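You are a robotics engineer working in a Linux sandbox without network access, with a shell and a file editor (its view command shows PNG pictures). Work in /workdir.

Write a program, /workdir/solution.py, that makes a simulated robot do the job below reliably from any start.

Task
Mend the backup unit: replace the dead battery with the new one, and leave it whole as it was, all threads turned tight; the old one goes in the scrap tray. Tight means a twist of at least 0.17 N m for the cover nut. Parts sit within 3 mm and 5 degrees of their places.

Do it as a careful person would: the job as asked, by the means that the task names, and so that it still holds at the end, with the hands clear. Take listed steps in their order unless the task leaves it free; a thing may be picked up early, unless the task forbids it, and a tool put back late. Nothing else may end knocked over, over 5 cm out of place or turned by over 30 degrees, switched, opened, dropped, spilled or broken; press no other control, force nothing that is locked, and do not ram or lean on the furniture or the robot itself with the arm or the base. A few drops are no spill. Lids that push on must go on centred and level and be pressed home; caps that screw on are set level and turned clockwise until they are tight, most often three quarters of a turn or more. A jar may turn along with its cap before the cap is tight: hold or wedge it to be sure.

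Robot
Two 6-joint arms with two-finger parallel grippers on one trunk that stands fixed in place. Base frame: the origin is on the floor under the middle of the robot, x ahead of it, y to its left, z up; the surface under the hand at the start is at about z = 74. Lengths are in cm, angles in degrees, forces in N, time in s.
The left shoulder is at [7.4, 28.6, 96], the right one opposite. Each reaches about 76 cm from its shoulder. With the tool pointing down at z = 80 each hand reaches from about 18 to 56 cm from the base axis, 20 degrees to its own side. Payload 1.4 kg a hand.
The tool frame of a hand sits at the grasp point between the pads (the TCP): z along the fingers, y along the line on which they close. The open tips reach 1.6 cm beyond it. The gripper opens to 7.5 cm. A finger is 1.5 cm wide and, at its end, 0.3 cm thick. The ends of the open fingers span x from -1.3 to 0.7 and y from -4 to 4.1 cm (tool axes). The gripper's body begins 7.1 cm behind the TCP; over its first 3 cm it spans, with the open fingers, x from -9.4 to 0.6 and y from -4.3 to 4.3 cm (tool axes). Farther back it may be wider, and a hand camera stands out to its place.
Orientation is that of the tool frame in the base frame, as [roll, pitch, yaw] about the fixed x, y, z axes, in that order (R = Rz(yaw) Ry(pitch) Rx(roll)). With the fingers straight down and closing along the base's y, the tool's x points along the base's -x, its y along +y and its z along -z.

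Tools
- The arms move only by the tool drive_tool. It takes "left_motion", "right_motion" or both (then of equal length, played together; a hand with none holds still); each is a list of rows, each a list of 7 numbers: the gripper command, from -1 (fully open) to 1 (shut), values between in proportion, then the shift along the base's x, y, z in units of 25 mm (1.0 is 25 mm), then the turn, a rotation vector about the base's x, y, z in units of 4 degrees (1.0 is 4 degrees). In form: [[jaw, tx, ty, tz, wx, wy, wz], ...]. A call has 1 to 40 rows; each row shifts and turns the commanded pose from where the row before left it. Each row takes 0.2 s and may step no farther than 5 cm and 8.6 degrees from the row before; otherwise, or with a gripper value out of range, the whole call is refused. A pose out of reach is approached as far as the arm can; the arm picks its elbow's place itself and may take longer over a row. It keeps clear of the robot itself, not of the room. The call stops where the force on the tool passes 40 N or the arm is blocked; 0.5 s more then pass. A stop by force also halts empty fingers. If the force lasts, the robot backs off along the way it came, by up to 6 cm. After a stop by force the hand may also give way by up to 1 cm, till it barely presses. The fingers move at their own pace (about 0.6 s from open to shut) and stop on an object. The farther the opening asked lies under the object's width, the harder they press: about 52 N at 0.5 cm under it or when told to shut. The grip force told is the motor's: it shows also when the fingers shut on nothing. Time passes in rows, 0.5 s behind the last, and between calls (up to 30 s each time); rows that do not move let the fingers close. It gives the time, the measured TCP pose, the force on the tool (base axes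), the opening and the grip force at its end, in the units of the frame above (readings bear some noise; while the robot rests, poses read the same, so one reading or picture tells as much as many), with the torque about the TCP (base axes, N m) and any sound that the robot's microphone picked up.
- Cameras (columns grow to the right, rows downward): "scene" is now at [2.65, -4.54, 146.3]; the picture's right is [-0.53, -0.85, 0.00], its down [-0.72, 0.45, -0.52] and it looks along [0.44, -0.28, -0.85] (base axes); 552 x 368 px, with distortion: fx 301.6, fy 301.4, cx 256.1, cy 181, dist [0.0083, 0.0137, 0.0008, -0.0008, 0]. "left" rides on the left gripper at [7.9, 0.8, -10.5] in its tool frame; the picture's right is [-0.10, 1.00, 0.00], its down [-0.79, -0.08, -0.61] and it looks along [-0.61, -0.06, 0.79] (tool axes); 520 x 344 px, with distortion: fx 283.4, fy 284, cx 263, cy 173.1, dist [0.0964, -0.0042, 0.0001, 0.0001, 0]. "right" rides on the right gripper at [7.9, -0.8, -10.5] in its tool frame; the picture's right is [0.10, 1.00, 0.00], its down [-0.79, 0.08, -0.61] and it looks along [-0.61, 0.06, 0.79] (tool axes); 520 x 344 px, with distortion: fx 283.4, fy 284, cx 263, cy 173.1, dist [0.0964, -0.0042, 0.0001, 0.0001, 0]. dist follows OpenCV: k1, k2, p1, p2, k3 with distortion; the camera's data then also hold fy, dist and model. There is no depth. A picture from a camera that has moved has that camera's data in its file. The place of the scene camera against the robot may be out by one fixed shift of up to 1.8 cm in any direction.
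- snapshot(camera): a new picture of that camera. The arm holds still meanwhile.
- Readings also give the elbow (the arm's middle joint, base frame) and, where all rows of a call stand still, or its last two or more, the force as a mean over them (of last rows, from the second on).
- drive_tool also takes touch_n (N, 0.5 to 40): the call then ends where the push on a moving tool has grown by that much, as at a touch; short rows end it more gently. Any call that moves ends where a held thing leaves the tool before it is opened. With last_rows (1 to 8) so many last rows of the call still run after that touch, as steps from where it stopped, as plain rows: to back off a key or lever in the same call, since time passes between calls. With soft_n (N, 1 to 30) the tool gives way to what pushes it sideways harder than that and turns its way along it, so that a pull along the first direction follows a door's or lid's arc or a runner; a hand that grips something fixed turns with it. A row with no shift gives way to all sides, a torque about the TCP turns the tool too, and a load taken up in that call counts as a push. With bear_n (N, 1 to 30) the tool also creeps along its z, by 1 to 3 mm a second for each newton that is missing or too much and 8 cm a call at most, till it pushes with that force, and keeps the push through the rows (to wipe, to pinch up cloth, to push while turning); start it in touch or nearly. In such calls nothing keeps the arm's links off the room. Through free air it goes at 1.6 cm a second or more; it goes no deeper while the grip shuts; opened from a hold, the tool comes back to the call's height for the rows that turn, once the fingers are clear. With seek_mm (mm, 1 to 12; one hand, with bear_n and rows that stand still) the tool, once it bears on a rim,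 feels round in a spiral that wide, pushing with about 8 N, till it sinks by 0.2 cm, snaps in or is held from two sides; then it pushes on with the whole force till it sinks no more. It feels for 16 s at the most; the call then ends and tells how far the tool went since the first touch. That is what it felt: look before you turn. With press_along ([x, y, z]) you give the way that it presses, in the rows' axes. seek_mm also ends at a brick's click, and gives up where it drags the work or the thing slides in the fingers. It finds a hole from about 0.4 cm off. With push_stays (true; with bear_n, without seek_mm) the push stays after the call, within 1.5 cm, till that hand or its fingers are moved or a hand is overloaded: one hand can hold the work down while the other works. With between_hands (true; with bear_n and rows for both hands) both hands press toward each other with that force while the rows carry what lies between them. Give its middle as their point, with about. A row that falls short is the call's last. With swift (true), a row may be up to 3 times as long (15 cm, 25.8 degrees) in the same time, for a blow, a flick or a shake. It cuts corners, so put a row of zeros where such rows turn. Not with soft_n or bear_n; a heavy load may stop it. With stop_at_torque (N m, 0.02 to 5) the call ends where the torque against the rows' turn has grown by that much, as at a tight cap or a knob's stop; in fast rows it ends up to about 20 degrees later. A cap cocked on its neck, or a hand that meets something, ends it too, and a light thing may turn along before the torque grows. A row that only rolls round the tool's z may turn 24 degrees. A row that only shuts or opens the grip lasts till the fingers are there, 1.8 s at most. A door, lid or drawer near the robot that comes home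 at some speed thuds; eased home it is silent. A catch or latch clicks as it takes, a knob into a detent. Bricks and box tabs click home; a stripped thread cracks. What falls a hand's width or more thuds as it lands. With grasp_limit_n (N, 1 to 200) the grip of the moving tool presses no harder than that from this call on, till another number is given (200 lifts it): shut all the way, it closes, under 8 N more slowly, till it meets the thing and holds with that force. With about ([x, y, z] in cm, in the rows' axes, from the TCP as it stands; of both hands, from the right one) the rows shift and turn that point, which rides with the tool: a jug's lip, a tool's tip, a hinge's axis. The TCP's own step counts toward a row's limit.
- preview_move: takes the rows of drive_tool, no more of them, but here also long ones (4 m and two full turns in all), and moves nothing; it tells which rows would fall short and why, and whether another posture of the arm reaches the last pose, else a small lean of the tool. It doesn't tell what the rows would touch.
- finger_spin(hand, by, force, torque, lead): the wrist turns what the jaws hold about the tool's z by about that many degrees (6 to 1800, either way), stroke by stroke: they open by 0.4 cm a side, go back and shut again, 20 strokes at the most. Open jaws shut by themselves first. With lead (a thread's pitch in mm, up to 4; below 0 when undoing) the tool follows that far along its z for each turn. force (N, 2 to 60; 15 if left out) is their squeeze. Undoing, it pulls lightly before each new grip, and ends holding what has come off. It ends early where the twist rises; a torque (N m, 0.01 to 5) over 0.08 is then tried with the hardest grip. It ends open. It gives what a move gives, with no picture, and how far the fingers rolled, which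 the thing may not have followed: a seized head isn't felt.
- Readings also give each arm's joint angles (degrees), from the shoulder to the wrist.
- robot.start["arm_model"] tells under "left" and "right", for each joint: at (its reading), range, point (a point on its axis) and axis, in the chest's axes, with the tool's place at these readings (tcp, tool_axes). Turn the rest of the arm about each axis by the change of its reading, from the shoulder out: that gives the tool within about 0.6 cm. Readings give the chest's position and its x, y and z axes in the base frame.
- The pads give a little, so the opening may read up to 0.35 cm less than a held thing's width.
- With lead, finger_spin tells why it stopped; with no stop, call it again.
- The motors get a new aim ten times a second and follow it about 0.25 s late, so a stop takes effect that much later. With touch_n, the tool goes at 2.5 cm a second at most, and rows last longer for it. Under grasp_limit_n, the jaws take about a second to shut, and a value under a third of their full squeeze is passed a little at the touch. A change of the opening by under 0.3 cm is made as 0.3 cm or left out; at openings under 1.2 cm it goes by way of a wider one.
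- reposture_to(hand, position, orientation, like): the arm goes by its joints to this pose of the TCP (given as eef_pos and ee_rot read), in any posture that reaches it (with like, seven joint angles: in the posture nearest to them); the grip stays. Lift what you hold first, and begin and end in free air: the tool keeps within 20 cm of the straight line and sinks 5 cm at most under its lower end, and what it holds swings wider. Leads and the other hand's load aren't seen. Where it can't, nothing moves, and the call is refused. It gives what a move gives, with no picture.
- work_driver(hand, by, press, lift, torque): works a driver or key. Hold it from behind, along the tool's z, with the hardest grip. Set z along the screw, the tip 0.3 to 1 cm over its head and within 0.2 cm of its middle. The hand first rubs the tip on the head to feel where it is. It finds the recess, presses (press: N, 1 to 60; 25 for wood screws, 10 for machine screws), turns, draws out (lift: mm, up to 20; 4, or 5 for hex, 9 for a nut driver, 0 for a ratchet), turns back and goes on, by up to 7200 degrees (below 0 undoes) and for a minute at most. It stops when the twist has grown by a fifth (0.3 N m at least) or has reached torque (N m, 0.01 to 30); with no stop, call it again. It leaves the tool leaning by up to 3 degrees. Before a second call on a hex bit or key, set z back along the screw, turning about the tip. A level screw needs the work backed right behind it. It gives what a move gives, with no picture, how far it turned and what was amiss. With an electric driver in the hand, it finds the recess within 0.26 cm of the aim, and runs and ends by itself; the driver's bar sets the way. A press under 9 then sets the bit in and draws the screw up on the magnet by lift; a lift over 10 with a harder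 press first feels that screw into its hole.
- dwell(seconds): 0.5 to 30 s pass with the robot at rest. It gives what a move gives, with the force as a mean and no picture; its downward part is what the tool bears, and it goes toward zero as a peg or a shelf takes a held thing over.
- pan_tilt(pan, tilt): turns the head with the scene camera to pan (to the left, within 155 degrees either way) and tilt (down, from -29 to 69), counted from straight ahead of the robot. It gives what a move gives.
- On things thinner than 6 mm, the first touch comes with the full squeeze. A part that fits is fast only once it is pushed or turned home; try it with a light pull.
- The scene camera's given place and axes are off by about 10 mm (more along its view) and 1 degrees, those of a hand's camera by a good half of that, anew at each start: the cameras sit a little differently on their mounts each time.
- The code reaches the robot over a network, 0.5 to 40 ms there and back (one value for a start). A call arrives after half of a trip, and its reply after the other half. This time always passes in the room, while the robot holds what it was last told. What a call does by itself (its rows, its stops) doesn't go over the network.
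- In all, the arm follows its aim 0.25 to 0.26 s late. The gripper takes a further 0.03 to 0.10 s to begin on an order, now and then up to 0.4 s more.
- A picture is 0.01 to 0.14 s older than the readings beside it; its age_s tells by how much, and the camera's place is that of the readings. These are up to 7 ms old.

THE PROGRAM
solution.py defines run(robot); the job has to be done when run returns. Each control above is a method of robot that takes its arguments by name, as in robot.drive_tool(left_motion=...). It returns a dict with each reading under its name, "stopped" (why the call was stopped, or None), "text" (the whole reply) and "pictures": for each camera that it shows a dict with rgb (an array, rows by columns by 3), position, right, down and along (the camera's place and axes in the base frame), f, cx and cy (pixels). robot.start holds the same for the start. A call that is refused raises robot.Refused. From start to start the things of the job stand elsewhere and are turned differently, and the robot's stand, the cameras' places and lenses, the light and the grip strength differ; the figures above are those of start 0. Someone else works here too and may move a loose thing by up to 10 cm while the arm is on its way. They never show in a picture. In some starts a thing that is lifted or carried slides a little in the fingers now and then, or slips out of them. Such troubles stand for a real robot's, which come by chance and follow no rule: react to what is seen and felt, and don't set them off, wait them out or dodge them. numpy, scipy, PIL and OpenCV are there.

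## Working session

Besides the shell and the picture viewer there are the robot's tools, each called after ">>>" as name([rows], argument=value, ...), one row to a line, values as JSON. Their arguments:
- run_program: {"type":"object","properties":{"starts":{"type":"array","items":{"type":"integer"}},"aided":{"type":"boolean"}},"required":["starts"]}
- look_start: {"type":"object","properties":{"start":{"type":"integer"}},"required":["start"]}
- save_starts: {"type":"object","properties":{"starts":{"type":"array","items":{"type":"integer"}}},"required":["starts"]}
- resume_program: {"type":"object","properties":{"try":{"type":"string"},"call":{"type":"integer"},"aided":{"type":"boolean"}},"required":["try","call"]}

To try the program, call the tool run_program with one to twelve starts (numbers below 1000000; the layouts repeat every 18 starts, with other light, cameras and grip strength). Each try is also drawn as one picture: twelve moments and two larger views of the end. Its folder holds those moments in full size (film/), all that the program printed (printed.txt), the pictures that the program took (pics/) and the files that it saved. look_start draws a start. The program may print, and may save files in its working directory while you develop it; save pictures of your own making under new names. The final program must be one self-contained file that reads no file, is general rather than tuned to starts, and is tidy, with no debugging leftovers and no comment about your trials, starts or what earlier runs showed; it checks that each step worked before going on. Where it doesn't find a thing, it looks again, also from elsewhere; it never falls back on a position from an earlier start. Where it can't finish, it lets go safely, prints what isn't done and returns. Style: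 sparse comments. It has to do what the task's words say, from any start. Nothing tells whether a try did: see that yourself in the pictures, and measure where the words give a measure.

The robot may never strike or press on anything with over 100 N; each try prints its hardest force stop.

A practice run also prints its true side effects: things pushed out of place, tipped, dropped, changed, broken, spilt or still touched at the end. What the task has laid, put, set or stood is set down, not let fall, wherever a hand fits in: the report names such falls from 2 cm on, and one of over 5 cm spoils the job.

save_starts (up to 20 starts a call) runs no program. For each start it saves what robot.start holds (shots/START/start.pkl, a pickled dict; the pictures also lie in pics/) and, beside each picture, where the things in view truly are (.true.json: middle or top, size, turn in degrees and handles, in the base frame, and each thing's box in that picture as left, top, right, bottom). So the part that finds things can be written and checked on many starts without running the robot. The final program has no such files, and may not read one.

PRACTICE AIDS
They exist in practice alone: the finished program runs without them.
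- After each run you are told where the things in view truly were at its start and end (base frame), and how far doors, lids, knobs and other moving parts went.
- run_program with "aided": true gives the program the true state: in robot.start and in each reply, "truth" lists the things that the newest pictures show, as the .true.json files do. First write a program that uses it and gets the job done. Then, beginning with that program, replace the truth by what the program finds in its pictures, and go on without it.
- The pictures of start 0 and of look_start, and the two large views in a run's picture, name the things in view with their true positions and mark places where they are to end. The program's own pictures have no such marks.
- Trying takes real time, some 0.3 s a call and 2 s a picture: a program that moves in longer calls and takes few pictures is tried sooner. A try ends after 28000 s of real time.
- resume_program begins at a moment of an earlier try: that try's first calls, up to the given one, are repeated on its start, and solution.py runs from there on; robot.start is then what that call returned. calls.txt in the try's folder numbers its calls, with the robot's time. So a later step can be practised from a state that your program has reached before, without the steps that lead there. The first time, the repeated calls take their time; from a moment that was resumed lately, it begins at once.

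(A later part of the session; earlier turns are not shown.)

```bash
cd /workdir && python tmp/sm.py 061_start14 | grep -vE " (do|wrench|pushed) " | cut -c1-170 | tail -n +26 | grep -v -E "rubbed|above" | head -30; echo; awk '$1>=518 && $1<=632' runs/061_start133/log.txt | grep -vE "wrench [0-9]|snap|nudged" | cut -c1-200 | sed 's/  */ /g'| head -50; cat tmp/mv.py | head -30
```

```text
 s8 438 695 gauge new battery fit 0.38 83 in tool [-0.28 0.01 0.37 0.14 -0.49 0.21] width 4.29 [22.76 18.11 13.87]
 s8 459 722 gauge new battery fit 0.31 88 in tool [ 0.04 0.01 -0.05 0.1 0.12 0.26] width 4.29 [18.87 17.38 17.31]
 s8 481 750 gauge new battery fit 0.38 87 in tool [-0.08 0. 0.05 0.14 -0.28 -0.3 ] width 4.29 [24.84 23.85 21.57]
 s8 501 776 gauge new battery fit 0.31 88 in tool [-0.04 0.01 0.04 0.07 0.23 0.18] width 4.29 [18.88 17. 16.88]
 s8 508 787 TROUBLE in fit the new battery does not go in
 s8 510 791 gauge new battery fit 0.67 124 in tool [-0.62 -0.06 1.02 -1.02 -3.24 -1.68] width 4.29 [39.41 65.31 64.38]
 s8 516 798 TROUBLE the new battery is not fitted
 s8 530 815 gauge new battery fit 0.53 145 in tool [ 0.01 0. -0. -0.01 0.07 0.09] width 4.29 [59.23 51.35 51.34]
 s9 552 842 gauge contact bridge fit 0.49 156 in tool [-0.27 -0.02 -0.11 -0.25 -0.04 0.91] width 3.51 [64.92 56.38 56.4 ]
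 s12 621 932 see left nut 0.40 fit 0.04 77 like 0.03 [ 0. -0.35 -0.04 0.01 0. -0. ] err [ 2.24 -5. -0.05 153.74]
 s12 621 932 see left nut 1.50 fit 0.95 78 like 0.84 [-2.27 4.54 0.5 0.26 0.01 -0.24] err [ -0.03 -0.11 0.49 153.5 ]
 s12 621 932 TROUBLE the left nut has moved
 s12 624 934 see left nut 0.40 fit 0.05 77 like -0.02 [-0.06 -0.01 -0. 0. -0.01 -0. ] err [ 1.01 -2.52 -0.01 155.94]
 s12 624 934 see left nut 1.50 fit 0.97 78 like 0.85 [-1.39 2.93 0.51 -0.01 -0.02 -0.08] err [ -0.32 0.42 0.51 155.86]
 s12 624 934 TROUBLE the left nut has moved
## 061_start141
 s0 44 82 see scrap tray 0.40 fit 0.55 252 like 0.48 [ 1.38 -0.62 0.17 0.38 -0.34 0.68] err [-0.32 -0.97 0.17 0.62]
 s0 44 82 see scrap tray 1.50 fit 0.62 262 like 0.50 [ 1.74 -0.34 0.03 -0.44 0.26 0.6 ] err [ 0.05 -0.68 0.03 0.54]
 s0 47 91 see new battery 0.40 fit 0.86 419 like 0.82 [ 1.58 -0.01 0.15 0.07 -0.06 -0.76] err [ 0.23 -0.75 0.15 0.34]
 s1 50 97 see new battery 1.50 fit 0.35 90 like 0.46 [ 1.14 -1.9 1.9 0.38 0.62 -1.4 ] err [ 1.41 -2.66 1.9 -1.06]
 s1 50 97 TROUBLE the new battery is not where it was
 s1 53 104 spot new battery 0.70 (([68.14, 8.88, 73.68]), (-44.0)) err [-1.26 -0.83 -0.32 -0.1 ]
 s7 245 483 gauge dead battery fit 0.39 102 in tool [-0.09 -0.04 -0.11 -0.2 -1.17 -0.39] width 4.28 [35.7 33.94 12.46]
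 s8 259 508 see new battery 0.40 fit 0.86 181 like 0.70 [ 1.92 -0.18 0.23 -0.32 -0.31 0.23] err [ 0.64 -0.98 0.22 0.12]
 s8 259 508 TROUBLE the new battery is out of reach
 s8 262 511 see new battery 0.40 fit 0.23 204 like 0.51 [ 0.36 1.08 0.08 0.15 -0.02 2.03] err [1.01 0.08 0.08 2.15]
 s8 262 511 see new battery 1.50 fit 0.73 202 like 0.68 [ 1.15 -0.34 1.41 -0.64 -1.33 0.06] err [ 1.74 -1.31 1.41 0.17]
 s8 262 511 TROUBLE the new battery is out of reach
 s8 269 522 STOPPED stopped in row 9 (left hand): the arm was blocked; the commanded pose is now the measured one
 s8 270 522 gauge new battery fit 0.63 56 in tool [ 0.22 -0.01 -0.44 0.02 -1.33 0.07] width 4.28 [29.87 24.94 18.77]

518 868 gauge left nut fit 0.85 38 in tool [-0.45 0. -0.14 -0. 1.81 0. ] width 2.14 [30.59 27.11 27.55]
519 871 travel left 3 1 [20. 26. 95. 43. 89. -2.] miss [-0.55 -1.28 1.96 -2.04 -0.97 0.11]
520 871 gauge left nut fit 0.85 38 in tool [-0.02 -0. -0.01 0.01 1.53 -0. ] width 2.14 [30.29 26.25 26.29]
520 871 see backup unit 0.40 fit 0.89 499 like 0.81 [ 0.09 0.16 0.04 0.06 -0.09 0.1 ] err [0.17 0.17 0.09 0.96]
522 873 gauge left nut fit 0.85 38 in tool [ 0. -0. -0.02 0.04 0.71 -0.03] width 2.14 [30.78 26.81 26.91]
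522 873 see backup unit 0.40 fit 0.84 524 like 0.77 [-0.06 0.03 0.01 0.07 -0.01 0. ] err [0.11 0.19 0.06 0.96]
526 876 above left nut 0 (0, 0) [ 0.09 0.04 1.64 -0.44 -0.36 0.12]
527 878 landed [-0.18 0.1 1.05 -0.25 0.19 0.07] [ 1.2 -0.1 6.3]
528 882 rubbed [-0.07 -0.08 0.54 -0.47 0.06 0.23] [ 6. -1.2 0.1]
529 883 closed 2.16 [-0.34 -0.29 0.65 -0.55 0.02 50.23]
530 886 STOPPED stopped in row 8 (left hand): the torque grew by the amount asked; the commanded pose is now the measured one
530 886 do 0 True False [ 0.07 0.12 -0.01 2.09 1.49 0.03] [ 3.4 -0.3 2.5] [-0.08 -0.24 -0.09] 2.16
534 892 closed 2.16 [-0.35 -0.44 0.35 0.23 -0.18 70.93]
553 918 closed 2.21 [ -0.13 -0.83 0.2 0.87 0.06 155.28]
554 924 do 69.09 False False [-0.11 0.15 -0.4 0.41 0.35 -0. ] [-5.9 2. 0.3] [-0.14 -0.13 0.08] 2.19
558 930 closed 2.25 [ -0.07 -0.88 0.34 1.03 0.04 155.28]
559 936 do 284.33 False False [-0.09 0.15 -0.21 0.35 0.65 -0. ] [-5.1 1.7 0.6] [-0.02 -0.04 0.06] 2.23
563 942 closed 2.30 [ -0.03 -0.96 0.55 0.86 0.2 155.11]
564 948 do 499.25 False False [-0.04 0.16 0.05 0.22 0.35 -0. ] [-6.6 2. 1.8] [-0.19 -0.2 0.07] 2.30
568 955 closed 2.30 [ -0.07 -0.89 0.4 0.77 0.26 155.1 ]
569 960 do 714.42 False False [-0.06 0.18 -0.03 0.24 0.31 -0. ] [-4.9 0.9 2.3] [-0.07 -0.02 0.1 ] 2.30
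573 966 closed 2.21 [ -0.05 -0.83 0.33 1.13 0.05 155.15]
574 972 do 929.23 False False [-0.05 0.16 -0.08 0.35 0.27 -0. ] [-5.4 1.8 1.5] [-0.13 -0.04 0.07] 2.16
578 978 closed 2.23 [ -0.04 -0.95 0.23 0.25 0.05 155.39]
579 983 do 1144.00 False False [-0.02 0.21 -0.13 0.52 0.17 -0. ] [-4.5 1.8 1.9] [0.01 0.01 0.08] 2.19
583 990 closed 2.30 [ -0.05 -0.97 0.23 1.03 0.2 155.17]
584 996 do 1359.01 False False [ 0. 0.23 -0.07 0.66 0.05 0. ] [-6.5 2.7 0.7] [-0.11 -0.13 0.06] 2.25
588 1002 closed 2.30 [ -0. -0.9 0.26 1.02 0.14 155.08]
589 1008 do 1573.94 False False [-0.07 0.19 -0.05 0.34 0.28 -0. ] [-7.4 3.6 1.1] [-0.15 -0.21 0.12] 2.30
593 1015 closed 2.28 [ -0.06 -0.89 0.2 0.21 0.04 155.16]
594 1020 do 1788.85 False False [-0.03 0.21 -0.02 0.5 0.17 -0. ] [-6.2 2.1 2.2] [-0.11 0.04 0.06] 2.28
598 1026 closed 2.16 [ -0.06 -0.97 0.11 0.54 0.12 155.52]
599 1032 STOPPED stopped in row 14 (left hand): the torque grew by the amount asked; the commanded pose is now the measured one
599 1032 do 2003.82 True False [-0.07 0.36 0.01 0.54 0.81 0. ] [4.3 0.5 2.1] [ 0.05 0.02 -0.17] 2.16
603 1036 closed 2.30 [-0.76 -0.37 0.03 1.04 0.24 70.83]
622 1065 closed 2.16 [ -0.17 -1.6 -0.01 -1.94 2.99 155.31]
623 1068 STOPPED stopped in row 6 (left hand): the held thing left the tool; the commanded pose is now the measured one
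623 1068 do 2148.81 True False [-2.12 -0.75 -0.04 -2.95 3.13 0.04] [0.7 0.7 0.1] [-0.03 0.04 -0.01] 0.00
627 1072 closed 2.16 [-0.22 -0.31 -0.01 -0.3 -0.28 69.96]
632 1077 see backup unit 0.40 fit 0.88 565 like 0.79 [ 0. -0.07 -0.06 0.1 -0.14 -0.31] err [ 0.09 0.01 -0.01 0.65]
632 1077 seat left nut 0.93 [ 0. -0.06 0.04 -0.11 0.1 -0.02]
632 1077 === STEP 13 tighten the right nut cpu 54
632 1077 stroke left 30 -20 100 -5
import sys,glob; sys.path.insert(0,'/workdir/dev')
from sol import *
def many(f):
    o=[]; f=open(f,'rb')
    while True:
        try: o.append(pickle.load(f))
        except EOFError: return o
def snap(a):
    r,s,i=map(int,a.split(':')); e=pickle.load(open(f'/workdir/runs/{r:03d}_start{s}/snap{i:03d}.pkl','rb'))
    v=View(e['pic']); v.camera=e['camera']; v.hidden=np.unpackbits(e['hidden'])[:v.hidden.size].reshape(v.hidden.shape)>0; v.e=e
    m=f'/workdir/runs/{r:03d}_start{s}/marks{i:03d}.pkl'
    if os.path.exists(m): v.marks=pickle.load(open(m,'rb'))
    return v
def image(v,sc=1,flip=True,label='',gam=.7):
    im=(255*(v.picture['rgb'][:,:,::-1]/255.)**gam).astype('u1'); im=cv2.resize(im,None,fx=sc,fy=sc,interpolation=cv2.INTER_CUBIC)
    for uv,g in getattr(v,'marks',[]):
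        for p,k in zip(uv,g): cv2.circle(im,tuple(np.round((p+.5)*sc-.5).astype(int)),1 if sc>1.4 else 0,(0,255,0) if k else (0,0,255),-1)
    if flip and v.e['cam']!='scene': im=im[::-1,::-1]
    im=np.ascontiguousarray(cv2.resize(im,(int(520*sc),int(344*sc)))); cv2.putText(im,label,(5,16),0,.5,(0,255,255),1); return im
def sheet(ims,cols):
    while len(ims)%cols: ims.append(ims[0]*0)
    cv2.imwrite('/workdir/tmp/a.png',np.vstack([np.hstack(ims[i:i+cols]) for i in range(0,len(ims),cols)]))
if __name__=='__main__':
    sheet([image(snap(a),float(sys.argv[2]),label=a) for a in sys.argv[3:]],int(sys.argv[1]))
```

```bash
cd /workdir && awk '$1>=60 && $1<=192' runs/061_start136/log.txt | grep -E "stroke|reach|closed|undo|back|bad|seat|pull|lift|gauge|fallen" | cut -c1-200 | sed 's/  */ /g'| (head -8; echo ...; tail -32)
```

```text
60 123 gauge new battery fit 0.83 201 in tool [-0.01 0. 0.03 0.36 0.18 -0.1 ] width 4.37 [137.07]
66 130 stroke left 38 -275 -155 -230
70 142 see backup unit 0.40 fit 0.94 496 like 0.86 [ 0.02 0. 0.05 -0. -0.1 -0.01] err [-0.02 -0.08 0.1 -0.08]
74 146 reach left nut [ 0.05 -0.01 0.16 -0.2 -0.12 0.07]
75 148 closed 2.28 [-0.01 0.03 -0.05 0.07 -0.37 84.69]
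76 151 undo 120 [ 0.01 -0.02 -0. 0.06 -0.39 -0.23] [-9.7 3.6 -0.8] [-0.09 0.01 -0.06] 2.28
79 155 back [-0. -0.22 -0.01 0.14 -0.2 -0. ]
80 157 closed 2.25 [ 0.08 -0.15 0.1 -0.21 -0.56 84.9 ]
...
 1.69] err [ 0.04 -0.08 0.13 -0.39]
170 315 seat left nut 0.85 [-0.01 -0.06 0.5 0.01 -0.14 0.03]
172 318 see backup unit 0.40 fit 0.89 545 like 0.82 [ 0.01 0.05 0.03 0.07 -0.07 0.14] err [ 0.04 -0.04 0.08 -0.24]
172 318 seat left nut 0.94 [-0.11 0.04 0.33 0.15 -0.09 0. ]
174 323 see backup unit 0.40 fit 0.82 582 like 0.83 [-0.12 0.03 0.05 -0.06 -0.04 -0.15] err [-0.09 -0.01 0.1 -0.39]
174 323 seat left nut 0.87 [-0.1 0.05 0.44 -0.04 0.03 0.01]
180 335 fallen left nut 0.78 (array([57.69, 26.92, 83.38]), array([ -0.87, -0.75, -146.16]), array([ 0.08, 0.11, 0.58, 0.35, -0.79, 0.23]), array([-0.01, -0.27, 0.07, 5.83]))
180 335 stroke left 38 -280 -155 -235
183 347 see backup unit 0.40 fit 0.86 520 like 0.84 [ 0.05 0.01 0.01 -0.02 -0.07 0.29] err [-0.04 0. 0.06 -0.11]
184 350 reach left nut [-0.09 -0.04 -0. 0.09 0.02 0.15]
185 352 closed 2.30 [ 0.03 -0.08 -0.22 -0.05 0.26 80.22]
186 355 undo 125 [ 0.73 0.01 1.14 0.15 -2.26 0.19] [-9.2 3.4 0. ] [-0.06 -0.07 -0.06] 2.16
187 356 pull [ 0.33 -0.11 1.41 0.06 -0.98 0.26] [-2.4 0.6 -0.7]
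188 358 pull [ 0.19 0.05 2.5 0.05 -1.24 0.28] [-1.4 -0.7 -3.3]
189 359 lift left nut [-0.05 0.02 -0.11 0.26 0.2 0.03] [-7.9 2.2 -0.6]
190 359 gauge left nut fit 0.86 36 in tool [-0.52 -0.02 -0.42 0. -0.25 -0. ] width 2.14 [27.91 22.73 24.29]
192 367 gauge left nut fit 0.62 36 in tool [ 0. -0. 0. 0.01 -0.05 -0.01] width 2.14 [10.19 8.81 8.79]
```

```bash
cd /workdir && awk '$1>=140 && $1<=168' runs/061_start136/log.txt | grep -E "stroke|reach|closed|undo|back|bad|seat|pull|lift|gauge|fallen" | cut -c1-200 | sed 's/  */ /g'; echo; awk '$1>=325 && $1<=365' runs/061_start138/log.txt | grep -vE "snap|nudged|travel" | cut -c1-200 | sed 's/  */ /g'; grep -E "snap" runs/061_start137/log.txt | awk '$1>=270 && $1<=300'; grep -E "snap" runs/061_start140/log.txt | awk '$1>=385 && $1<=400'
```

```text
140 264 closed 2.23 [ 0.07 -0.16 0.48 -0.14 -0.09 84.81]
141 267 undo 1680 [ 0.15 0.33 0.17 0.49 -0.04 0.32] [-10.7 4.6 -2.2] [-0.04 -0.1 -0.09] 2.16
144 271 back [ 0.05 -0.31 -0.08 -0.08 0.18 0.06]
145 273 closed 2.18 [ 0.12 -0.28 0.37 -0.03 0.1 84.77]
146 276 undo 1800 [ 0.23 0.34 0.04 0.43 -0.25 0.67] [-10. 4.8 -4. ] [-0.18 -0.18 -0.09] 2.16
149 280 back [-0.04 -0.14 0.02 -0.09 0.08 -0.16]
150 282 closed 2.28 [ 0.02 -0.13 0.55 -0.19 -0.08 84.83]
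151 285 undo 1920 [0.11 0.22 0.19 0. 0.04 0.52] [-12.3 4. -3.8] [-0.18 -0.36 -0.07] 2.28
154 289 back [ 0.13 -0.27 -0.06 -0.01 0.04 -0.14]
155 291 closed 2.20 [ 0.15 -0.26 0.48 -0.07 -0.06 84.87]
156 294 undo 2040 [ 0.21 0.4 0.06 0.61 -0.23 0.24] [-8.3 4.2 -2.5] [-0.03 0. -0.04] 2.16
157 296 pull [-0.05 0.39 0.13 0.44 0.29 0.66] [-1.4 3.2 -8.3]
160 300 back [ 0.14 -0.33 0.08 -0.05 -0.11 -0.13]
161 302 closed 2.11 [-0. -0.36 0.59 -0.13 0.31 84.84]
162 305 undo 2160 [ 0.12 0.63 0.19 0.73 -0.2 1.15] [-11.2 5.4 -3.7] [-0.09 -0.28 -0.09] 2.11
163 306 pull [-0.03 0.65 0.44 0.81 0.29 1.14] [ 2.3 2. -8.7]
166 310 back [ 0.04 -0.17 0.11 -0.04 -0.06 0.06]
167 312 closed 0.00 [ 0.1 -0.73 1.07 -1.88 1.19 84.28]
167 312 bad width 0.00

325 583 reach new battery [ 0.13 -0.07 0.25 -0.25 -0.42 0.02]
326 584 closed 4.28 [ 0.14 -0.06 -0.05 -0.04 -0.05 0.29]
327 586 lift new battery [ 0.05 -0.03 0.25 -0.17 -0.15 0.11] [ 5.8 -4.5 -7.9]
328 586 gauge new battery fit 0.71 179 in tool [-0.09 0.01 0.02 -0.22 -0.25 0.56] width 4.28 [113.31 101.4 100.68]
330 591 gauge new battery fit 0.59 179 in tool [ 0. -0.01 0.01 0.28 -0.21 -0.13] width 4.28 [81.14 70.74 71.42]
330 591 see backup unit 0.40 fit 0.77 417 like 0.75 [-0.01 -0.11 -0. -0.25 -0.09 -0.02] err [ 0.51 0.16 0.05 -0.1 ]
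332 593 gauge new battery fit 0.52 176 in tool [ 0.04 -0. -0.06 0.07 0.21 -0.05] width 4.28 [60.18 52.26 52.09]
332 593 see backup unit 0.40 fit 0.73 462 like 0.73 [-0. -0.01 0.02 -0.28 -0.23 -0. ] err [ 0.48 0.17 0.07 -0.1 ]
336 597 above new battery 0 (0, 0) [-0.05 -0.06 2.46 -0.06 0.05 -0.16]
337 598 landed [-0.02 -0.04 1.45 -0.04 -0.03 0.06] [ 1. 0.8 -1.5]
339 601 press new battery 3 [-0.02 0.05 0.57 0.24 0.03 0.1 ] [-0.4 1. 5.9]
340 602 press new battery 6 [-0.05 0.06 0.55 0.25 0.09 0.1 ] [3.1 0. 8.2]
341 604 TROUBLE in fit the new battery does not go home
341 604 route new battery l x-0.0 yaw0 lean20/0 ->(42,4,0) c2.7
343 608 gauge new battery fit 0.76 195 in tool [ 0.16 -0. 0.43 -0.52 -2.51 -0.37] width 4.28 [140.32 121.78 121.85]
345 612 put new battery 0.20 [-0.14 0.13 0.01 0.35 0.34 -0. ] [-3.9 1.3 4.1]
349 615 see new battery 0.40 fit 0.94 207 like 0.78 [ 0.03 -0.02 -0.1 -0.18 0.09 0.17] err [ 0.47 0.04 -0.1 0.17]
349 615 TROUBLE the new battery is not fitted
349 615 route new battery l x-1.5 yaw-0 lean10/0 ->(47,22,-37) c2.8
352 618 see new battery 0.40 fit 0.92 244 like 0.78 [-0.01 0.01 -0.03 0.06 0.13 -0.03] err [ 0.46 0.03 -0.03 0.14]
356 622 reach new battery [-0. 0.02 0.26 0.01 0. 0.1 ]
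357 624 closed 4.28 [ 0.05 -0.02 -0.02 -0.08 -0.17 -0.12]
358 626 lift new battery [ 0.03 -0.09 0.29 -0.32 -0.34 0.1 ] [ 2.1 -0.8 -9.2]
359 626 gauge new battery fit 0.81 192 in tool [ 0.09 0. 0.04 -0.26 0.31 0.05] width 4.28 [142.9 124.3 124.34]
361 629 gauge new battery fit 0.67 192 in tool [ 0. -0.01 0. 0.19 0. -0.08] width 4.28 [99.19 86.19 86.19]
361 629 see backup unit 0.40 fit 0.73 563 like 0.75 [ 0.08 -0.03 0.03 -0.2 -0.3 -0. ] err [ 0.53 0.17 0.08 -0.11]
363 632 gauge new battery fit 0.63 190 in tool [ 0. -0. 0.13 0.17 4.28 -0.17] width 4.28 [75.1 65.2 64.59]
363 632 see backup unit 0.40 fit 0.71 574 like 0.74 [-0.05 0.04 0.03 -0.12 -0.24 0.05] err [ 0.46 0.22 0.08 -0.05]
273 505 snap 45 left
279 512 snap 46 left
281 518 snap 47 left
283 520 snap 48 left
385 625 snap 64 left
388 628 snap 65 left
392 634 snap 66 left
394 638 snap 67 left
396 640 snap 68 left
```

```bash
cd /workdir/tmp && python mv.py 3 1.3 61:137:46 61:137:47 61:137:48 61:140:66 61:140:67 61:140:68; grep -E "gauge" ../runs/061_start137/log.txt | awk '$1>=270 && $1<=300' | cut -c1-180; grep -E "gauge|route" ../runs/061_start140/log.txt | awk '$1>=380 && $1<=400' | cut -c1-180;  grep -E "route" ../runs/061_start137/log.txt | awk '$1>=260 && $1<=300' | cut -c1-180
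```

```text
279 512 gauge new battery fit 0.69 101 in tool [-0.14  0.03 -0.29  0.33  0.9  -0.78] width 4.28 [61.96 53.58 53.34]
281 518 gauge new battery fit 0.50 103 in tool [ 0.01  0.03 -0.01  0.08 -0.19 -0.3 ] width 4.28 [41.9  36.72 36.68]
283 520 gauge new battery fit 0.42 98 in tool [ 0.31 -0.03 -0.34 -0.5   0.1  -1.44] width 4.28 [30.3  24.75 17.55]
385 625 route new battery l x0.0 yaw180 lean40/0 ->(53,19,-111) c3.9
392 634 gauge new battery fit 0.63 99 in tool [-0.03  0.01 -0.36  0.27  0.48 -0.33] width 4.29 [59.59 56.78 58.16]
394 638 gauge new battery fit 0.47 101 in tool [-0.07 -0.01  0.08 -0.17 -0.08 -0.28] width 4.29 [42.08 37.76 35.43]
396 640 gauge new battery fit 0.40 82 in tool [ 1.12  0.11 -1.45  0.82  1.72  2.23] width 4.29 [18.47 19.21 16.13]
269 495 route new battery l x0.0 yaw180 lean40/0 ->(40,30,-113) c3.2
```

View /workdir/tmp/a.png

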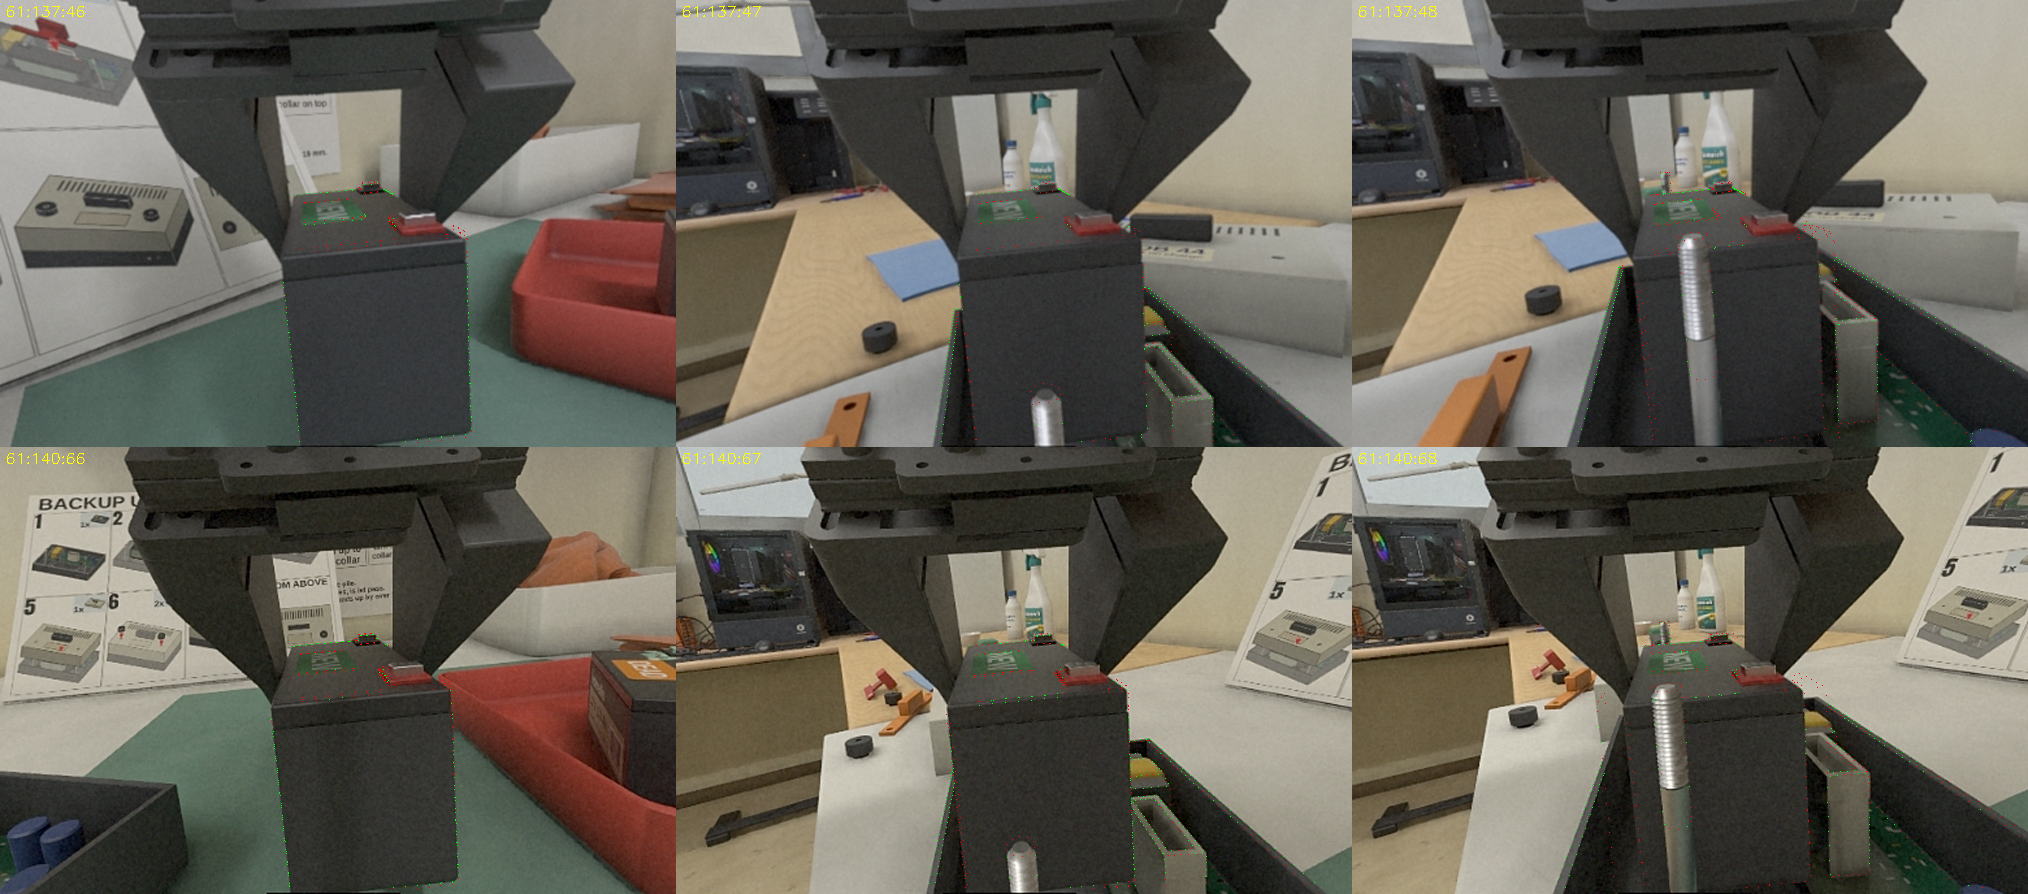

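```bash
cd /workdir && ls -t tmp/*.py | head -40 | tr '\n' ' '; echo; grep -l "gauge" tmp/*.py; cat src/c_vision.py | sed -n 1,400p | grep -n "def " ; grep -n "DEV" src/a_geometry.py | head -80
```

```text
tmp/e4.py tmp/h8.py tmp/e3.py tmp/x_prep.py tmp/e2.py tmp/h7.py tmp/e1.py tmp/bl.py tmp/e44.py tmp/e43.py tmp/e42.py tmp/final_040.py tmp/sm.py tmp/e41.py tmp/e40.py tmp/x_stair.py tmp/do1.py tmp/tq.py tmp/x_nut.py tmp/e13.py tmp/s1.py tmp/e12.py tmp/off.py tmp/e11.py tmp/e10.py tmp/h6.py tmp/x_drag.py tmp/e6.py tmp/h5.py tmp/e5.py tmp/h4.py tmp/h3.py tmp/h2.py tmp/h1.py tmp/t25.py tmp/g4.py tmp/g3.py tmp/e8.py tmp/e9.py tmp/p6.py 
tmp/final_040.py
tmp/g3.py
tmp/p4.py
tmp/sm.py
6:    def __init__(self, origin=(0, 0, 0), step=0.3):
11:    def _edge(self, a, b, outward, rounding, weight, step):
16:    def box(self, x, y, z, colour, rounding=0.0, weight=1.0, step=None):
32:    def cylinder(self, x, y, radius, z, colour, weight=1.0, step=None):
45:    def plus(self, other, shift):
53:    def blocks(self):
59:    def cast(self, eye, rays):
82:def cast(scene, rays):
92:def sample(image, uv):
100:    def __init__(self, points, along, outward, step, weight):
106:    def __init__(self, T, fit, count):
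113:    def __init__(self, picture):
120:    def project(self, P):
130:    def shows(self, uv):
136:    def _outline(self, scene, frame):
168:    def _normals(self, outline, T):
175:    def _edges(self, outline, T, reach):
190:    def _gradients(self, outline, T, n):
197:    def _scores(self, outline, Ts, width):
206:    def _anneal(self, outline_at, prior, spread):
224:    def _refine(self, outline_at, T, prior, spread, reaches):
243:    def track(self, shape, T, spread, others=(), frame=None):
250:        def outline_at(U):
253:        def merit(match):
262:    def flat(self, xs, ys, z):
268:    def likeness(self, shape, T, others=(), alone=False):
283:        def agreement(colour):
291:    def search(self, shape, centre, radius, rest, avoid, others, doubt):
330:    def fit_fingers(self, width, given):
338:    def hide(self, solids):
346:    def filled(self, other):
352:    def hide_fingers(self, width, mount):
363:def expected(colour):
367:def finger(side, width):
374:def finger_outline(width, mount):
11:import sys; sys.path.insert(0, '/workdir/dev'); from hooks import *  #DEV
```

```bash
cd /workdir && sed -n 1,290p src/c_vision.py; cat tmp/g3.py; cat dev/hooks.py
```

```text
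# ---------------------------------------------------------------- shapes and their outlines

class Shape:
    """Coloured boxes and upright cylinders, with sample points along their edges."""

    def __init__(self, origin=(0, 0, 0), step=0.3):
        self.origin, self.step = np.array(origin, float), step
        self.boxes, self.cylinders = np.zeros((0, 9), 'f4'), np.zeros((0, 8), 'f4')
        self.edges = np.zeros((0, 11))  # point, direction, outward, rounding, weight

    def _edge(self, a, b, outward, rounding, weight, step):
        n = max(1, round(norm(b - a) / (step or self.step)))
        rows = [[*(a + u * (b - a)), *unit(b - a), *outward, rounding, weight] for u in (np.arange(n) + 0.5) / n]
        self.edges = np.vstack([self.edges, rows])

    def box(self, x, y, z, colour, rounding=0.0, weight=1.0, step=None):
        low, high = np.sort([x, y, z]).T - self.origin
        self.boxes = np.vstack([self.boxes, [*low, *high, *colour]]).astype('f4')
        thin = high - low < 0.05
        for k, si, sj in itertools.product(range(3), (-1, 1), (-1, 1)):
            i, j = (k + 1) % 3, (k + 2) % 3
            if not weight or thin[k] or (thin[i] and si < 0) or (thin[j] and sj < 0):
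                continue
            outward = np.zeros(3)
            outward[i], outward[j] = si, sj
            a = (low + high) / 2 + outward * ((high - low) / 2 - rounding)
            b = a.copy()
            a[k], b[k] = low[k] + rounding, high[k] - rounding
            self._edge(a, b, outward, rounding, weight, step)
        return self

    def cylinder(self, x, y, radius, z, colour, weight=1.0, step=None):
        low, high = np.array([[x, y, z[0]], [x, y, z[1]]]) - self.origin
        self.cylinders = np.vstack([self.cylinders, [*low[:2], radius, low[2], high[2], *colour]]).astype('f4')
        if weight:
            tall = z[1] - z[0] > 0.05
            spokes = rz(np.linspace(0, 360, max(10, int(6.3 * radius / (step or self.step))), False))
            for centre in (low, high) if tall else (high,):
                rows = [[*(centre + radius * R[:, 0]), *R[:, 1], *R[:, 0], 0, weight] for R in spokes]
                self.edges = np.vstack([self.edges, rows])
            for a, b in ((low, high), (high, low)) if tall else ():
                self._edge(a, b, np.zeros(3), radius, weight, step)
        return self

    def plus(self, other, shift):
        both = Shape()
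        both.boxes = np.vstack([self.boxes, other.boxes + [*shift, *shift, 0, 0, 0]]).astype('f4')
        both.cylinders = np.vstack([self.cylinders,
                                    other.cylinders + [*shift[:2], 0, shift[2], shift[2], 0, 0, 0]]).astype('f4')
        both.edges = np.vstack([self.edges, other.edges + [*shift, *np.zeros(8)]])
        return both

    def blocks(self):
        """The eight corners of a box round each piece."""
        bounds = [b[:6].reshape(2, 3).T for b in self.boxes]
        bounds += [[(x - r, x + r), (y - r, y + r), (z0, z1)] for x, y, r, z0, z1 in self.cylinders[:, :5]]
        return np.array([list(itertools.product(*b)) for b in bounds], float)

    def cast(self, eye, rays):
        """Depth, colour and face number of what each ray meets first."""
        rays, eye = np.where(np.abs(rays) < 1e-7, 1e-7, rays).astype('f4'), eye.astype('f4')
        B, C = self.boxes, self.cylinders
        ends = [((B[:, i] - eye[i]) / rays[:, i, None], (B[:, 3 + i] - eye[i]) / rays[:, i, None]) for i in range(3)]
        near = np.array([np.minimum(*e) for e in ends])
        box_in, box_out = near.max(0), np.min([np.maximum(*e) for e in ends], 0)
        dx, dy = eye[0] - C[:, 0], eye[1] - C[:, 1]
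        a, b = (rays[:, :2] ** 2).sum(1)[:, None], rays[:, :1] * dx + rays[:, 1:2] * dy
        root = np.sqrt(np.maximum(b * b - a * (dx * dx + dy * dy - C[:, 2] ** 2), 0))
        z0, z1 = (C[:, 3] - eye[2]) / rays[:, 2:], (C[:, 4] - eye[2]) / rays[:, 2:]
        wall, cap = (-b - root) / a, np.minimum(z0, z1)
        enter = np.hstack([box_in, np.maximum(wall, cap)])
        leave = np.hstack([box_out, np.minimum((root - b) / a, np.maximum(z0, z1))])
        enter[(enter >= leave) | (enter < 0)] = np.inf
        rows, first = np.arange(len(rays)), enter.argmin(1)
        depth = enter[rows, first]
        axis = np.hstack([(near[1] == box_in) + 2 * (near[2] == box_in), 2 * (cap > wall)])[rows, first].clip(0, 2)
        colour = np.vstack([B[:, 6:], C[:, 5:]])[first] * np.where(axis == 2, 1, 0.7)[:, None]
        colour[np.isinf(depth)] = np.nan
        return depth, colour, np.where(np.isinf(depth), -1, 3 * first + axis)


def cast(scene, rays):
    """Casts rays from the origin on a list of (shape, pose); faces of the first shape are under 3000."""
    depth, colour, face = np.full(len(rays), 1e4), np.full((len(rays), 3), np.nan), np.full(len(rays), -1)
    for i, (shape, T) in enumerate(scene):
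        d, c, f = shape.cast(inv(T)[:3, 3], rays @ T[:3, :3])
        m = d < depth
        depth[m], colour[m], face[m] = d[m], c[m], f[m] + 3000 * i
    return depth, colour, face


def sample(image, uv):
    uv = uv.astype('f4')
    return cv2.remap(image, uv[..., 0], uv[..., 1], cv2.INTER_LINEAR, borderMode=cv2.BORDER_REPLICATE)


class Outline:
    """Edge points of a shape, with their direction, outward normal and the colour step across them."""

    def __init__(self, points, along, outward, step, weight):
        self.points, self.along, self.outward, self.step, self.weight = points, along, outward, step, weight
        self.known = np.abs(step).sum(1) > 0


class Match:
    def __init__(self, T, fit, count):
        self.T, self.fit, self.count = T, fit, count


class View:
    """A picture and the pose of its camera. Public methods take poses in the base frame."""

    def __init__(self, picture):
        self.picture = picture
        self.camera = pose(np.array([picture['right'], picture['down'], picture['along']]).T, picture['position'])
        rgb = picture['rgb'].astype('f4')
        self.smooth, self.log = cv2.GaussianBlur(rgb, (0, 0), 0.7), np.log(rgb + 15)
        self.hidden = np.zeros(rgb.shape[:2], bool)

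    def project(self, P):
        p = self.picture
        z = np.maximum(P[..., 2], 1e-3)
        x, y = np.clip(P[..., 0] / z, -2, 2), np.clip(P[..., 1] / z, -2, 2)
        k1, k2, p1, p2, k3 = p['dist']
        r = np.minimum(x * x + y * y, 4)
        g = 1 + r * (k1 + r * (k2 + r * k3))
        return np.stack([(x * g + 2 * p1 * x * y + p2 * (r + 2 * x * x)) * p['f'] + p['cx'],
                         (y * g + p1 * (r + 2 * y * y) + 2 * p2 * x * y) * p['fy'] + p['cy']], -1)

    def shows(self, uv):
        rows, columns = self.hidden.shape
        u, v = np.moveaxis(np.round(uv).astype(int), -1, 0)
        inside = (u > 3) & (u < columns - 4) & (v > 3) & (v < rows - 4)
        return inside & ~self.hidden[v.clip(0, rows - 1), u.clip(0, columns - 1)]

    def _outline(self, scene, frame):
        shape, T = scene[0]
        E, R = shape.edges, T[:3, :3]
        P, along, outward = apply(T, E[:, :3]), E[:, 3:6] @ R.T, E[:, 6:9] @ R.T
        N = unit(np.cross(P, along))
        facing = (N * outward).sum(1)
        N[facing < 0] *= -1
        corner, rim = np.abs(E[:, 6:9]).sum(1) > 1.9, np.abs(facing) >= 0.999
        P = P + np.where((corner & ~rim)[:, None], unit(outward), N) * E[:, 9:10]
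        seen = (P[:, 2] > 2) & self.shows(self.project(P)) & (np.abs((unit(P) * along).sum(1)) < 0.97)
        P, N, E, blunt = P[seen], N[seen], E[seen], (corner & rim)[seen]
        distance = norm(P)
        offset = N * (0.7 * distance / self.picture['f'] + 0.45 * E[:, 9] * blunt)[:, None]
        (d0, c0, f0), (d1, c1, f1) = cast(scene, unit(P - offset)), cast(scene, unit(P + offset))
        room = 0.25 + E[:, 9] + 0.008 * distance
        own = np.where(d0 < d1, f0, f1) < 3000
        keep = (f0 != f1) & (np.abs(np.minimum(d0, d1) - distance) < room)
        keep &= own | (np.abs(np.maximum(d0, d1) - distance) < room)
        keep &= (f0 % 3 != f1 % 3) | (np.abs(d0 - d1) > 0.3) | (c0 != c1).any(1)
        step = c1 - c0
        for inner, outer, sign in ((c0, c1, 1), (c1, c0, -1)):
            hue, open_air = inner - inner.mean(1, keepdims=True), np.isnan(outer[:, 0])
            step[open_air & (inner.max(1) < 90)] = 60 * sign
            vivid = open_air & (hue.max(1) > 40)
            step[vivid] = -sign * hue[vivid]
        step = np.nan_to_num(step)
        faint = norm(step) < 25
        step[faint] = 0
        weight = E[:, 10] * np.where(faint, 0.4, 1)
        along, R = E[keep, 3:6] @ R.T, frame[:3, :3]
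        return Outline(apply(inv(frame), P[keep]), along @ R, N[keep] @ R, unit(step[keep]), weight[keep])

    def _normals(self, outline, T):
        uv = self.project(apply(T, outline.points))
        t = unit(self.project(apply(T, outline.points + 0.02 * outline.along)) - uv)
        n = np.c_[-t[:, 1], t[:, 0]]
        out = self.project(apply(T, outline.points + 0.02 * outline.outward)) - uv
        return uv, n * np.sign((out * n).sum(1))[:, None]

    def _edges(self, outline, T, reach):
        """The picture's edge next to each outline point, its normal and how sure it is."""
        uv, n = self._normals(outline, T)
        s = np.arange(-reach - 0.5, reach + 0.75, 0.5)
        across = uv[:, None] + s[None, :, None] * n[:, None]
        values = sum(sample(self.smooth, across + k * (n[:, None, ::-1] * [1, -1])) for k in (-1, 0, 1)) / 3
        g, s = values[:, 2:] - values[:, :-2], s[1:-1]
        g = np.where(outline.known[:, None], (g * outline.step[:, None]).sum(2), norm(g))
        peak = np.pad((g[:, 1:-1] >= g[:, :-2]) & (g[:, 1:-1] > g[:, 2:]), ((0, 0), (1, 1)))
        score = peak * np.sqrt(np.maximum(g, 0)) * np.exp(-(s / reach) ** 2)
        rows, j = np.arange(len(g)), score.argmax(1).clip(1, len(s) - 2)
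        a, b, c = g[rows, j - 1], g[rows, j], g[rows, j + 1]
        at = s[j] + 0.5 * np.clip((a - c) / np.minimum(2 * (a - 2 * b + c), -1e-6), -1, 1)
        return uv + at[:, None] * n, n, outline.weight * (score.max(1) > 0) * np.clip((b - 2) / 10, 0, 1)

    def _gradients(self, outline, T, n):
        """How far each outline point moves along n in the picture for a small twist of T."""
        P = apply(T, outline.points)
        uv = self.project(P)
        G = np.stack([((self.project(P + 1e-3 * e) - uv) * n).sum(1) * 1e3 for e in T[:3, :3].T], 1)
        return uv, np.c_[G, np.radians(np.cross(outline.points, G))]

    def _scores(self, outline, Ts, width):
        """How well each of the poses Ts puts the outline on colour steps of the expected kind."""
        image = cv2.GaussianBlur(np.sqrt(self.smooth + 10), (0, 0), width / 2)
        k = np.linspace(0, len(outline.points) - 1, min(160, len(outline.points))).astype(int)
        n, uv = self._normals(outline, Ts[0])[1][k], self.project(apply(Ts, outline.points[k]))
        step = sample(image, uv + width * n) - sample(image, uv - width * n)
        g = np.where(outline.known[k], (step * outline.step[k]).sum(2), 0.5 * norm(step))
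        return (np.tanh(g / 2.5) * self.shows(uv)) @ outline.weight[k] / outline.weight[k].sum()

    def _anneal(self, outline_at, prior, spread):
        """Promising poses round the prior, drawn at random and judged in ever sharper pictures."""
        random = np.random.default_rng(0)
        X = np.vstack([np.zeros(6), 1.3 * spread * random.normal(size=(1500, 6))])
        outline = outline_at(prior)
        if len(outline.points) < 8:
            return []
        J = self._gradients(outline, prior, self._normals(outline, prior)[1])[1] * spread
        H, found = J.T @ J / len(J), []
        for width in np.geomspace(np.clip(np.sqrt(np.trace(H)) / 3, 2.5, 11), 1.2, 6):
            score = self._scores(outline, prior @ twist(X), width) - 0.003 * ((X / spread) ** 2).sum(1)
            X = X[np.argsort(-score)[:25]]
            found.append(prior @ twist(X[0]))
            outline = max(outline_at(found[-1]), outline, key=lambda o: len(o.points) >= 8)
            scatter = np.linalg.inv(H / (0.45 * width) ** 2 + 4 * np.eye(6))
            X = np.vstack([X, np.repeat(X, 24, 0) + spread * random.multivariate_normal(np.zeros(6), scatter, 600)])
        return found[1::2]

    def _refine(self, outline_at, T, prior, spread, reaches):
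        W = np.diag(1 / np.array([*spread, 0.2]) ** 2)
        for i, reach in enumerate(reaches):
            if i in (0, len(reaches) - 2):
                outline = outline_at(T)
            if len(outline.points) < 8:
                return Match(T, 0, 0)
            at, n, sure = self._edges(outline, T, reach)
            dark, bleed = np.sign(outline.step.sum(1)), 0
            for _ in range(3):
                uv, J = self._gradients(outline, T, n)
                J, r = np.c_[J, dark], ((at - uv) * n).sum(1)
                w = sure / (1 + ((r - bleed * dark) / (0.25 * reach)) ** 2) ** 2
                x = np.linalg.solve(J.T @ (J * w[:, None]) + W, J.T @ (w * r) - W @ [*untwist(inv(prior) @ T), 0])
                T, bleed = T @ twist(x), x[6]
        match = Match(T, sure @ (np.abs(r - bleed * dark) < 1) / outline.weight.sum(), len(r))
        match.marks, match.r, match.sure = (uv, w > .3 * outline.weight), r - bleed * dark, sure  #DEV
        return match

    def track(self, shape, T, spread, others=(), frame=None):
        """Fits the shape's pose near T. The spread is that of shifts and turns in the frame."""
        to_camera, spread = inv(self.camera), np.array(spread, float)
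        frame = T if frame is None else frame
        prior, inner = to_camera @ frame, inv(frame) @ T
        others = [(s, to_camera @ U) for s, U in others]

        def outline_at(U):
            return self._outline([(shape, U @ inner)] + others, U)

        def merit(match):
            return match.fit * min(1, match.count / 40) - 0.004 * ((untwist(inv(prior) @ match.T) / spread) ** 2).sum()

        starts = [prior, *self._anneal(outline_at, prior, spread)]
        match = max((self._refine(outline_at, start, prior, spread, (5, 3, 2, 2)) for start in starts), key=merit)
        match.T = self.camera @ match.T @ inner
        self.marks = getattr(self, 'marks', []) + [getattr(match, 'marks', ([], []))]  #DEV
        return match

    def flat(self, xs, ys, z):
        """The picture's log colours on a level grid, and where it has any."""
        x, y = np.meshgrid(xs, ys, indexing='ij')
        uv = self.project(apply(inv(self.camera), np.stack([x, y, 0 * x + z], -1)))
        return sample(self.log, uv), self.shows(uv)

    def likeness(self, shape, T, others=(), alone=False):
        """How well the picture's colours agree with the shape's, 1 at best; alone: beyond what the others explain."""
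        scene = [(s, inv(self.camera) @ U) for s, U in [(shape, T), *others]]
        P = apply(scene[0][1], shape.blocks().reshape(-1, 3))
        P = P[:, :2] / np.maximum(P[:, 2:], 1)
        low, high = np.maximum(P.min(0), -1), np.minimum(P.max(0), 1)
        x, y = np.meshgrid(*np.linspace(low - 0.12 * (high - low), high + 0.12 * (high - low), 60).T)
        rays = unit(np.stack([x, y, 0 * x + 1], -1))
        _, colour, face = cast(scene, rays.reshape(-1, 3))
        uv = self.project(rays)
        use = cv2.dilate(((face >= 0) & (face < 3000)).reshape(60, 60).astype('u1'), np.ones((9, 9))) > 0
        use &= self.shows(uv)
        if use.sum() < 200:
            return 0.0

        def agreement(colour):
            a, b = expected(colour[use.ravel()]), sample(self.log, uv)[use]
            a, b = a - a.mean(0), b - b.mean(0)
            return 2 * (a * b).sum() / ((a * a).sum() + (b * b).sum() + 1e-6)

        without = max(0, agreement(cast(scene[1:], rays.reshape(-1, 3))[1])) if alone else 0
        return (agreement(colour) - without) / (1 - without)

from mv import *
import time,sol
SH={'left nut':NUT,'right nut':NUT,'cover':COVER,'clamp bar':BAR,'contact bridge':BRIDGE,'dead battery':DEAD,'new battery':NEW,'backup unit':CASE,'scrap tray':TRAY}
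cases=[]
for r,s in ((28,22),(28,19),(28,28),(29,21),(29,31),(29,18),(29,23),(29,25)):
    tr=[t for t in many(f'/workdir/runs/{r:03d}_start{s}/tracks.pkl') if t['kind']=='gauge' and t['spread'][0]<.3]
    seen={}
    for t in tr:
        k=t['thing']; seen[k]=seen.get(k,0)+1
        if (r,s)==(29,18) and t['n']>52: continue
        if seen[k] in (2,4) or t['fit']<.5: cases.append((r,s,t))
SP=[(0.25,0.06,0.25,0.7,2.5,1),(0.9,0.08,0.9,1,3,1.5),(0.5,0.08,0.5,1,10,1.5)]
rng=np.random.default_rng(int(sys.argv[1])); out=[]; t0=time.time()
for r,s,t in cases[int(sys.argv[1])::2]:
    v=snap(f"{r}:{s}:{t['n']}"); sh=SH[t['thing']]; others=[(SH[n],U) for n,U in t['others']]; F=t['frame']
    true=t['out'] if t['fit']>.5 else t['T']
    for sig in (0,1,1):
        d=sig*rng.normal(size=6)*[.55,0,.55,0,5,0]*(.5 if sh is NUT else 1)
        prior=F@twist(d)@inv(F)@true; res=[]
        for sp in SP:
            m=v.track(sh,prior,sp,others,F); c=pose(p=sh.blocks().mean((0,1)))
            res.append((m.fit,m.count,v.likeness(sh,m.T,others),untwist(inv(F)@m.T@inv(true)@F),untwist(inv(F)@m.T@inv(prior)@F)))
        out.append((t['thing'],(r,s,t['n']),sig,d,res))
pickle.dump(out,open(f'g3_{sys.argv[1]}.pkl','wb')); print(len(out),time.time()-t0)
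import pickle, os, time, glob, numpy as np, cv2
np.set_printoptions(precision=2, suppress=True, linewidth=200)
DEV=dict(n=0, calls=0, clock=0, truth=[], f=None, t0=time.process_time())
def log(*a):
    if DEV['f'] is None: DEV['f']=open('log.txt','a')
    print('%d %.0f'%(DEV['calls'],DEV['clock']), *[('%.2f'%x if isinstance(x,(float,np.floating)) else x) for x in a], file=DEV['f'], flush=True)
def keep(name, obj):
    with open(name+'.pkl','ab') as f: pickle.dump(obj,f)
def note_call(r):
    DEV['calls']+=1; DEV['clock']=r.get('clock',DEV['clock']); DEV['truth']=r.get('truth',DEV['truth'])
def keep_view(v, cam, r, **k):
    v.n=DEV['n']; v.cam=cam
    pickle.dump(dict(cam=cam,pic=v.picture,camera=v.camera,hidden=np.packbits(v.hidden),truth=DEV['truth'],r={a:b for a,b in r.items() if a not in('pictures','truth','text','arm_model')},**k),open('snap%03d.pkl'%DEV['n'],'wb'))
    log('snap',DEV['n'],cam); DEV['n']+=1
def keep_marks(v):
    if hasattr(v,'n') and hasattr(v,'marks'): pickle.dump(v.marks,open('marks%03d.pkl'%v.n,'wb'))
NAMES={'backup unit':'backup unit case','left nut':'cover nut','right nut':'cover nut','cover':'backup unit cover'}
def error(name,T,shape):
    best=None
    for t in DEV['truth'] or []:
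        if t['name']==NAMES.get(name,name):
            P=shape.blocks().reshape(-1,3); c=(P.min(0)+P.max(0))/2
            if name=='backup unit': c[2]=4.95
            if 'top' in t: c[2]=.4
            d=np.r_[T[:3,:3]@c+T[:3,3]-t.get('centre',t.get('top')),(np.degrees(np.arctan2(T[1,0],T[0,0]))-t['yaw']+180)%360-180]
            if best is None or np.abs(d[:3]).sum()<np.abs(best[:3]).sum(): best=d
    return best
def show_route(route):
    return ' ; '.join('%s x%.1f yaw%.0f lean%.0f/%.0f ->(%.0f,%.0f,%.0f) c%.1f'%(l.arm.name[0],l.grip.T[0,3],np.degrees(np.arctan2(-l.grip.T[0,1],l.grip.T[1,1])),l.grip.lean,l.grip.skew,*l.target[:2,3],np.degrees(np.arctan2(l.target[1,0],l.target[0,0])),l.cost) for l in route) or 'NONE'
def state(job):
    s={k:v for k,v in job.__dict__.items() if isinstance(v,(np.ndarray,float,int))}
    s['_arms']=[{k:v for k,v in a.__dict__.items() if k not in('link','load','hold')} for a in job.arms]
    s['_things']=[{k:getattr(t,k) for k in('T','inside','claims','astray')} for t in job.things]
    return s
def checkpoint(job,i,name):
    log('=== STEP',i,name,'cpu %.0f'%(time.process_time()-DEV['t0']))
    r=job.link.readings
    pickle.dump((i,r['clock'],r['left_eef_pos'],r['right_eef_pos'],state(job),DEV['calls']),open('ck_%02d.pkl'%i,'wb'))
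def load_state(job,s):
    s=dict(s)
    for a,d in zip(job.arms,s.pop('_arms')): a.__dict__.update(d)
    for t,d in zip(job.things,s.pop('_things')): t.__dict__.update(d)
    job.__dict__.update(s)
def restore(job,g):
    r=job.link.readings
    if r['clock']<1: return 0
    for f in sorted(glob.glob('/workdir/runs/*/ck_*.pkl'),reverse=True):
        i,c,l,rr,s,n=pickle.load(open(f,'rb'))
        if abs(c-r['clock'])<.15 and np.abs(np.r_[l,rr]-np.r_[r['left_eef_pos'],r['right_eef_pos']]).max()<.1:
            load_state(job,s); DEV['calls']=n; log('restored',f); return i
    raise RuntimeError('no checkpoint')
def keep_track(view,job,kind,thing,T,spread,others,frame,match):
    keep_marks(view)
    names={id(t.shape):t.name for t in job.things}
    keep('tracks',dict(n=view.n,kind=kind,thing=thing.name,inside=[t.name for t in job.things if t.inside],T=T,spread=spread,others=[(names[id(s)],U) for s,U in others],frame=frame,out=match.T,fit=match.fit))
```

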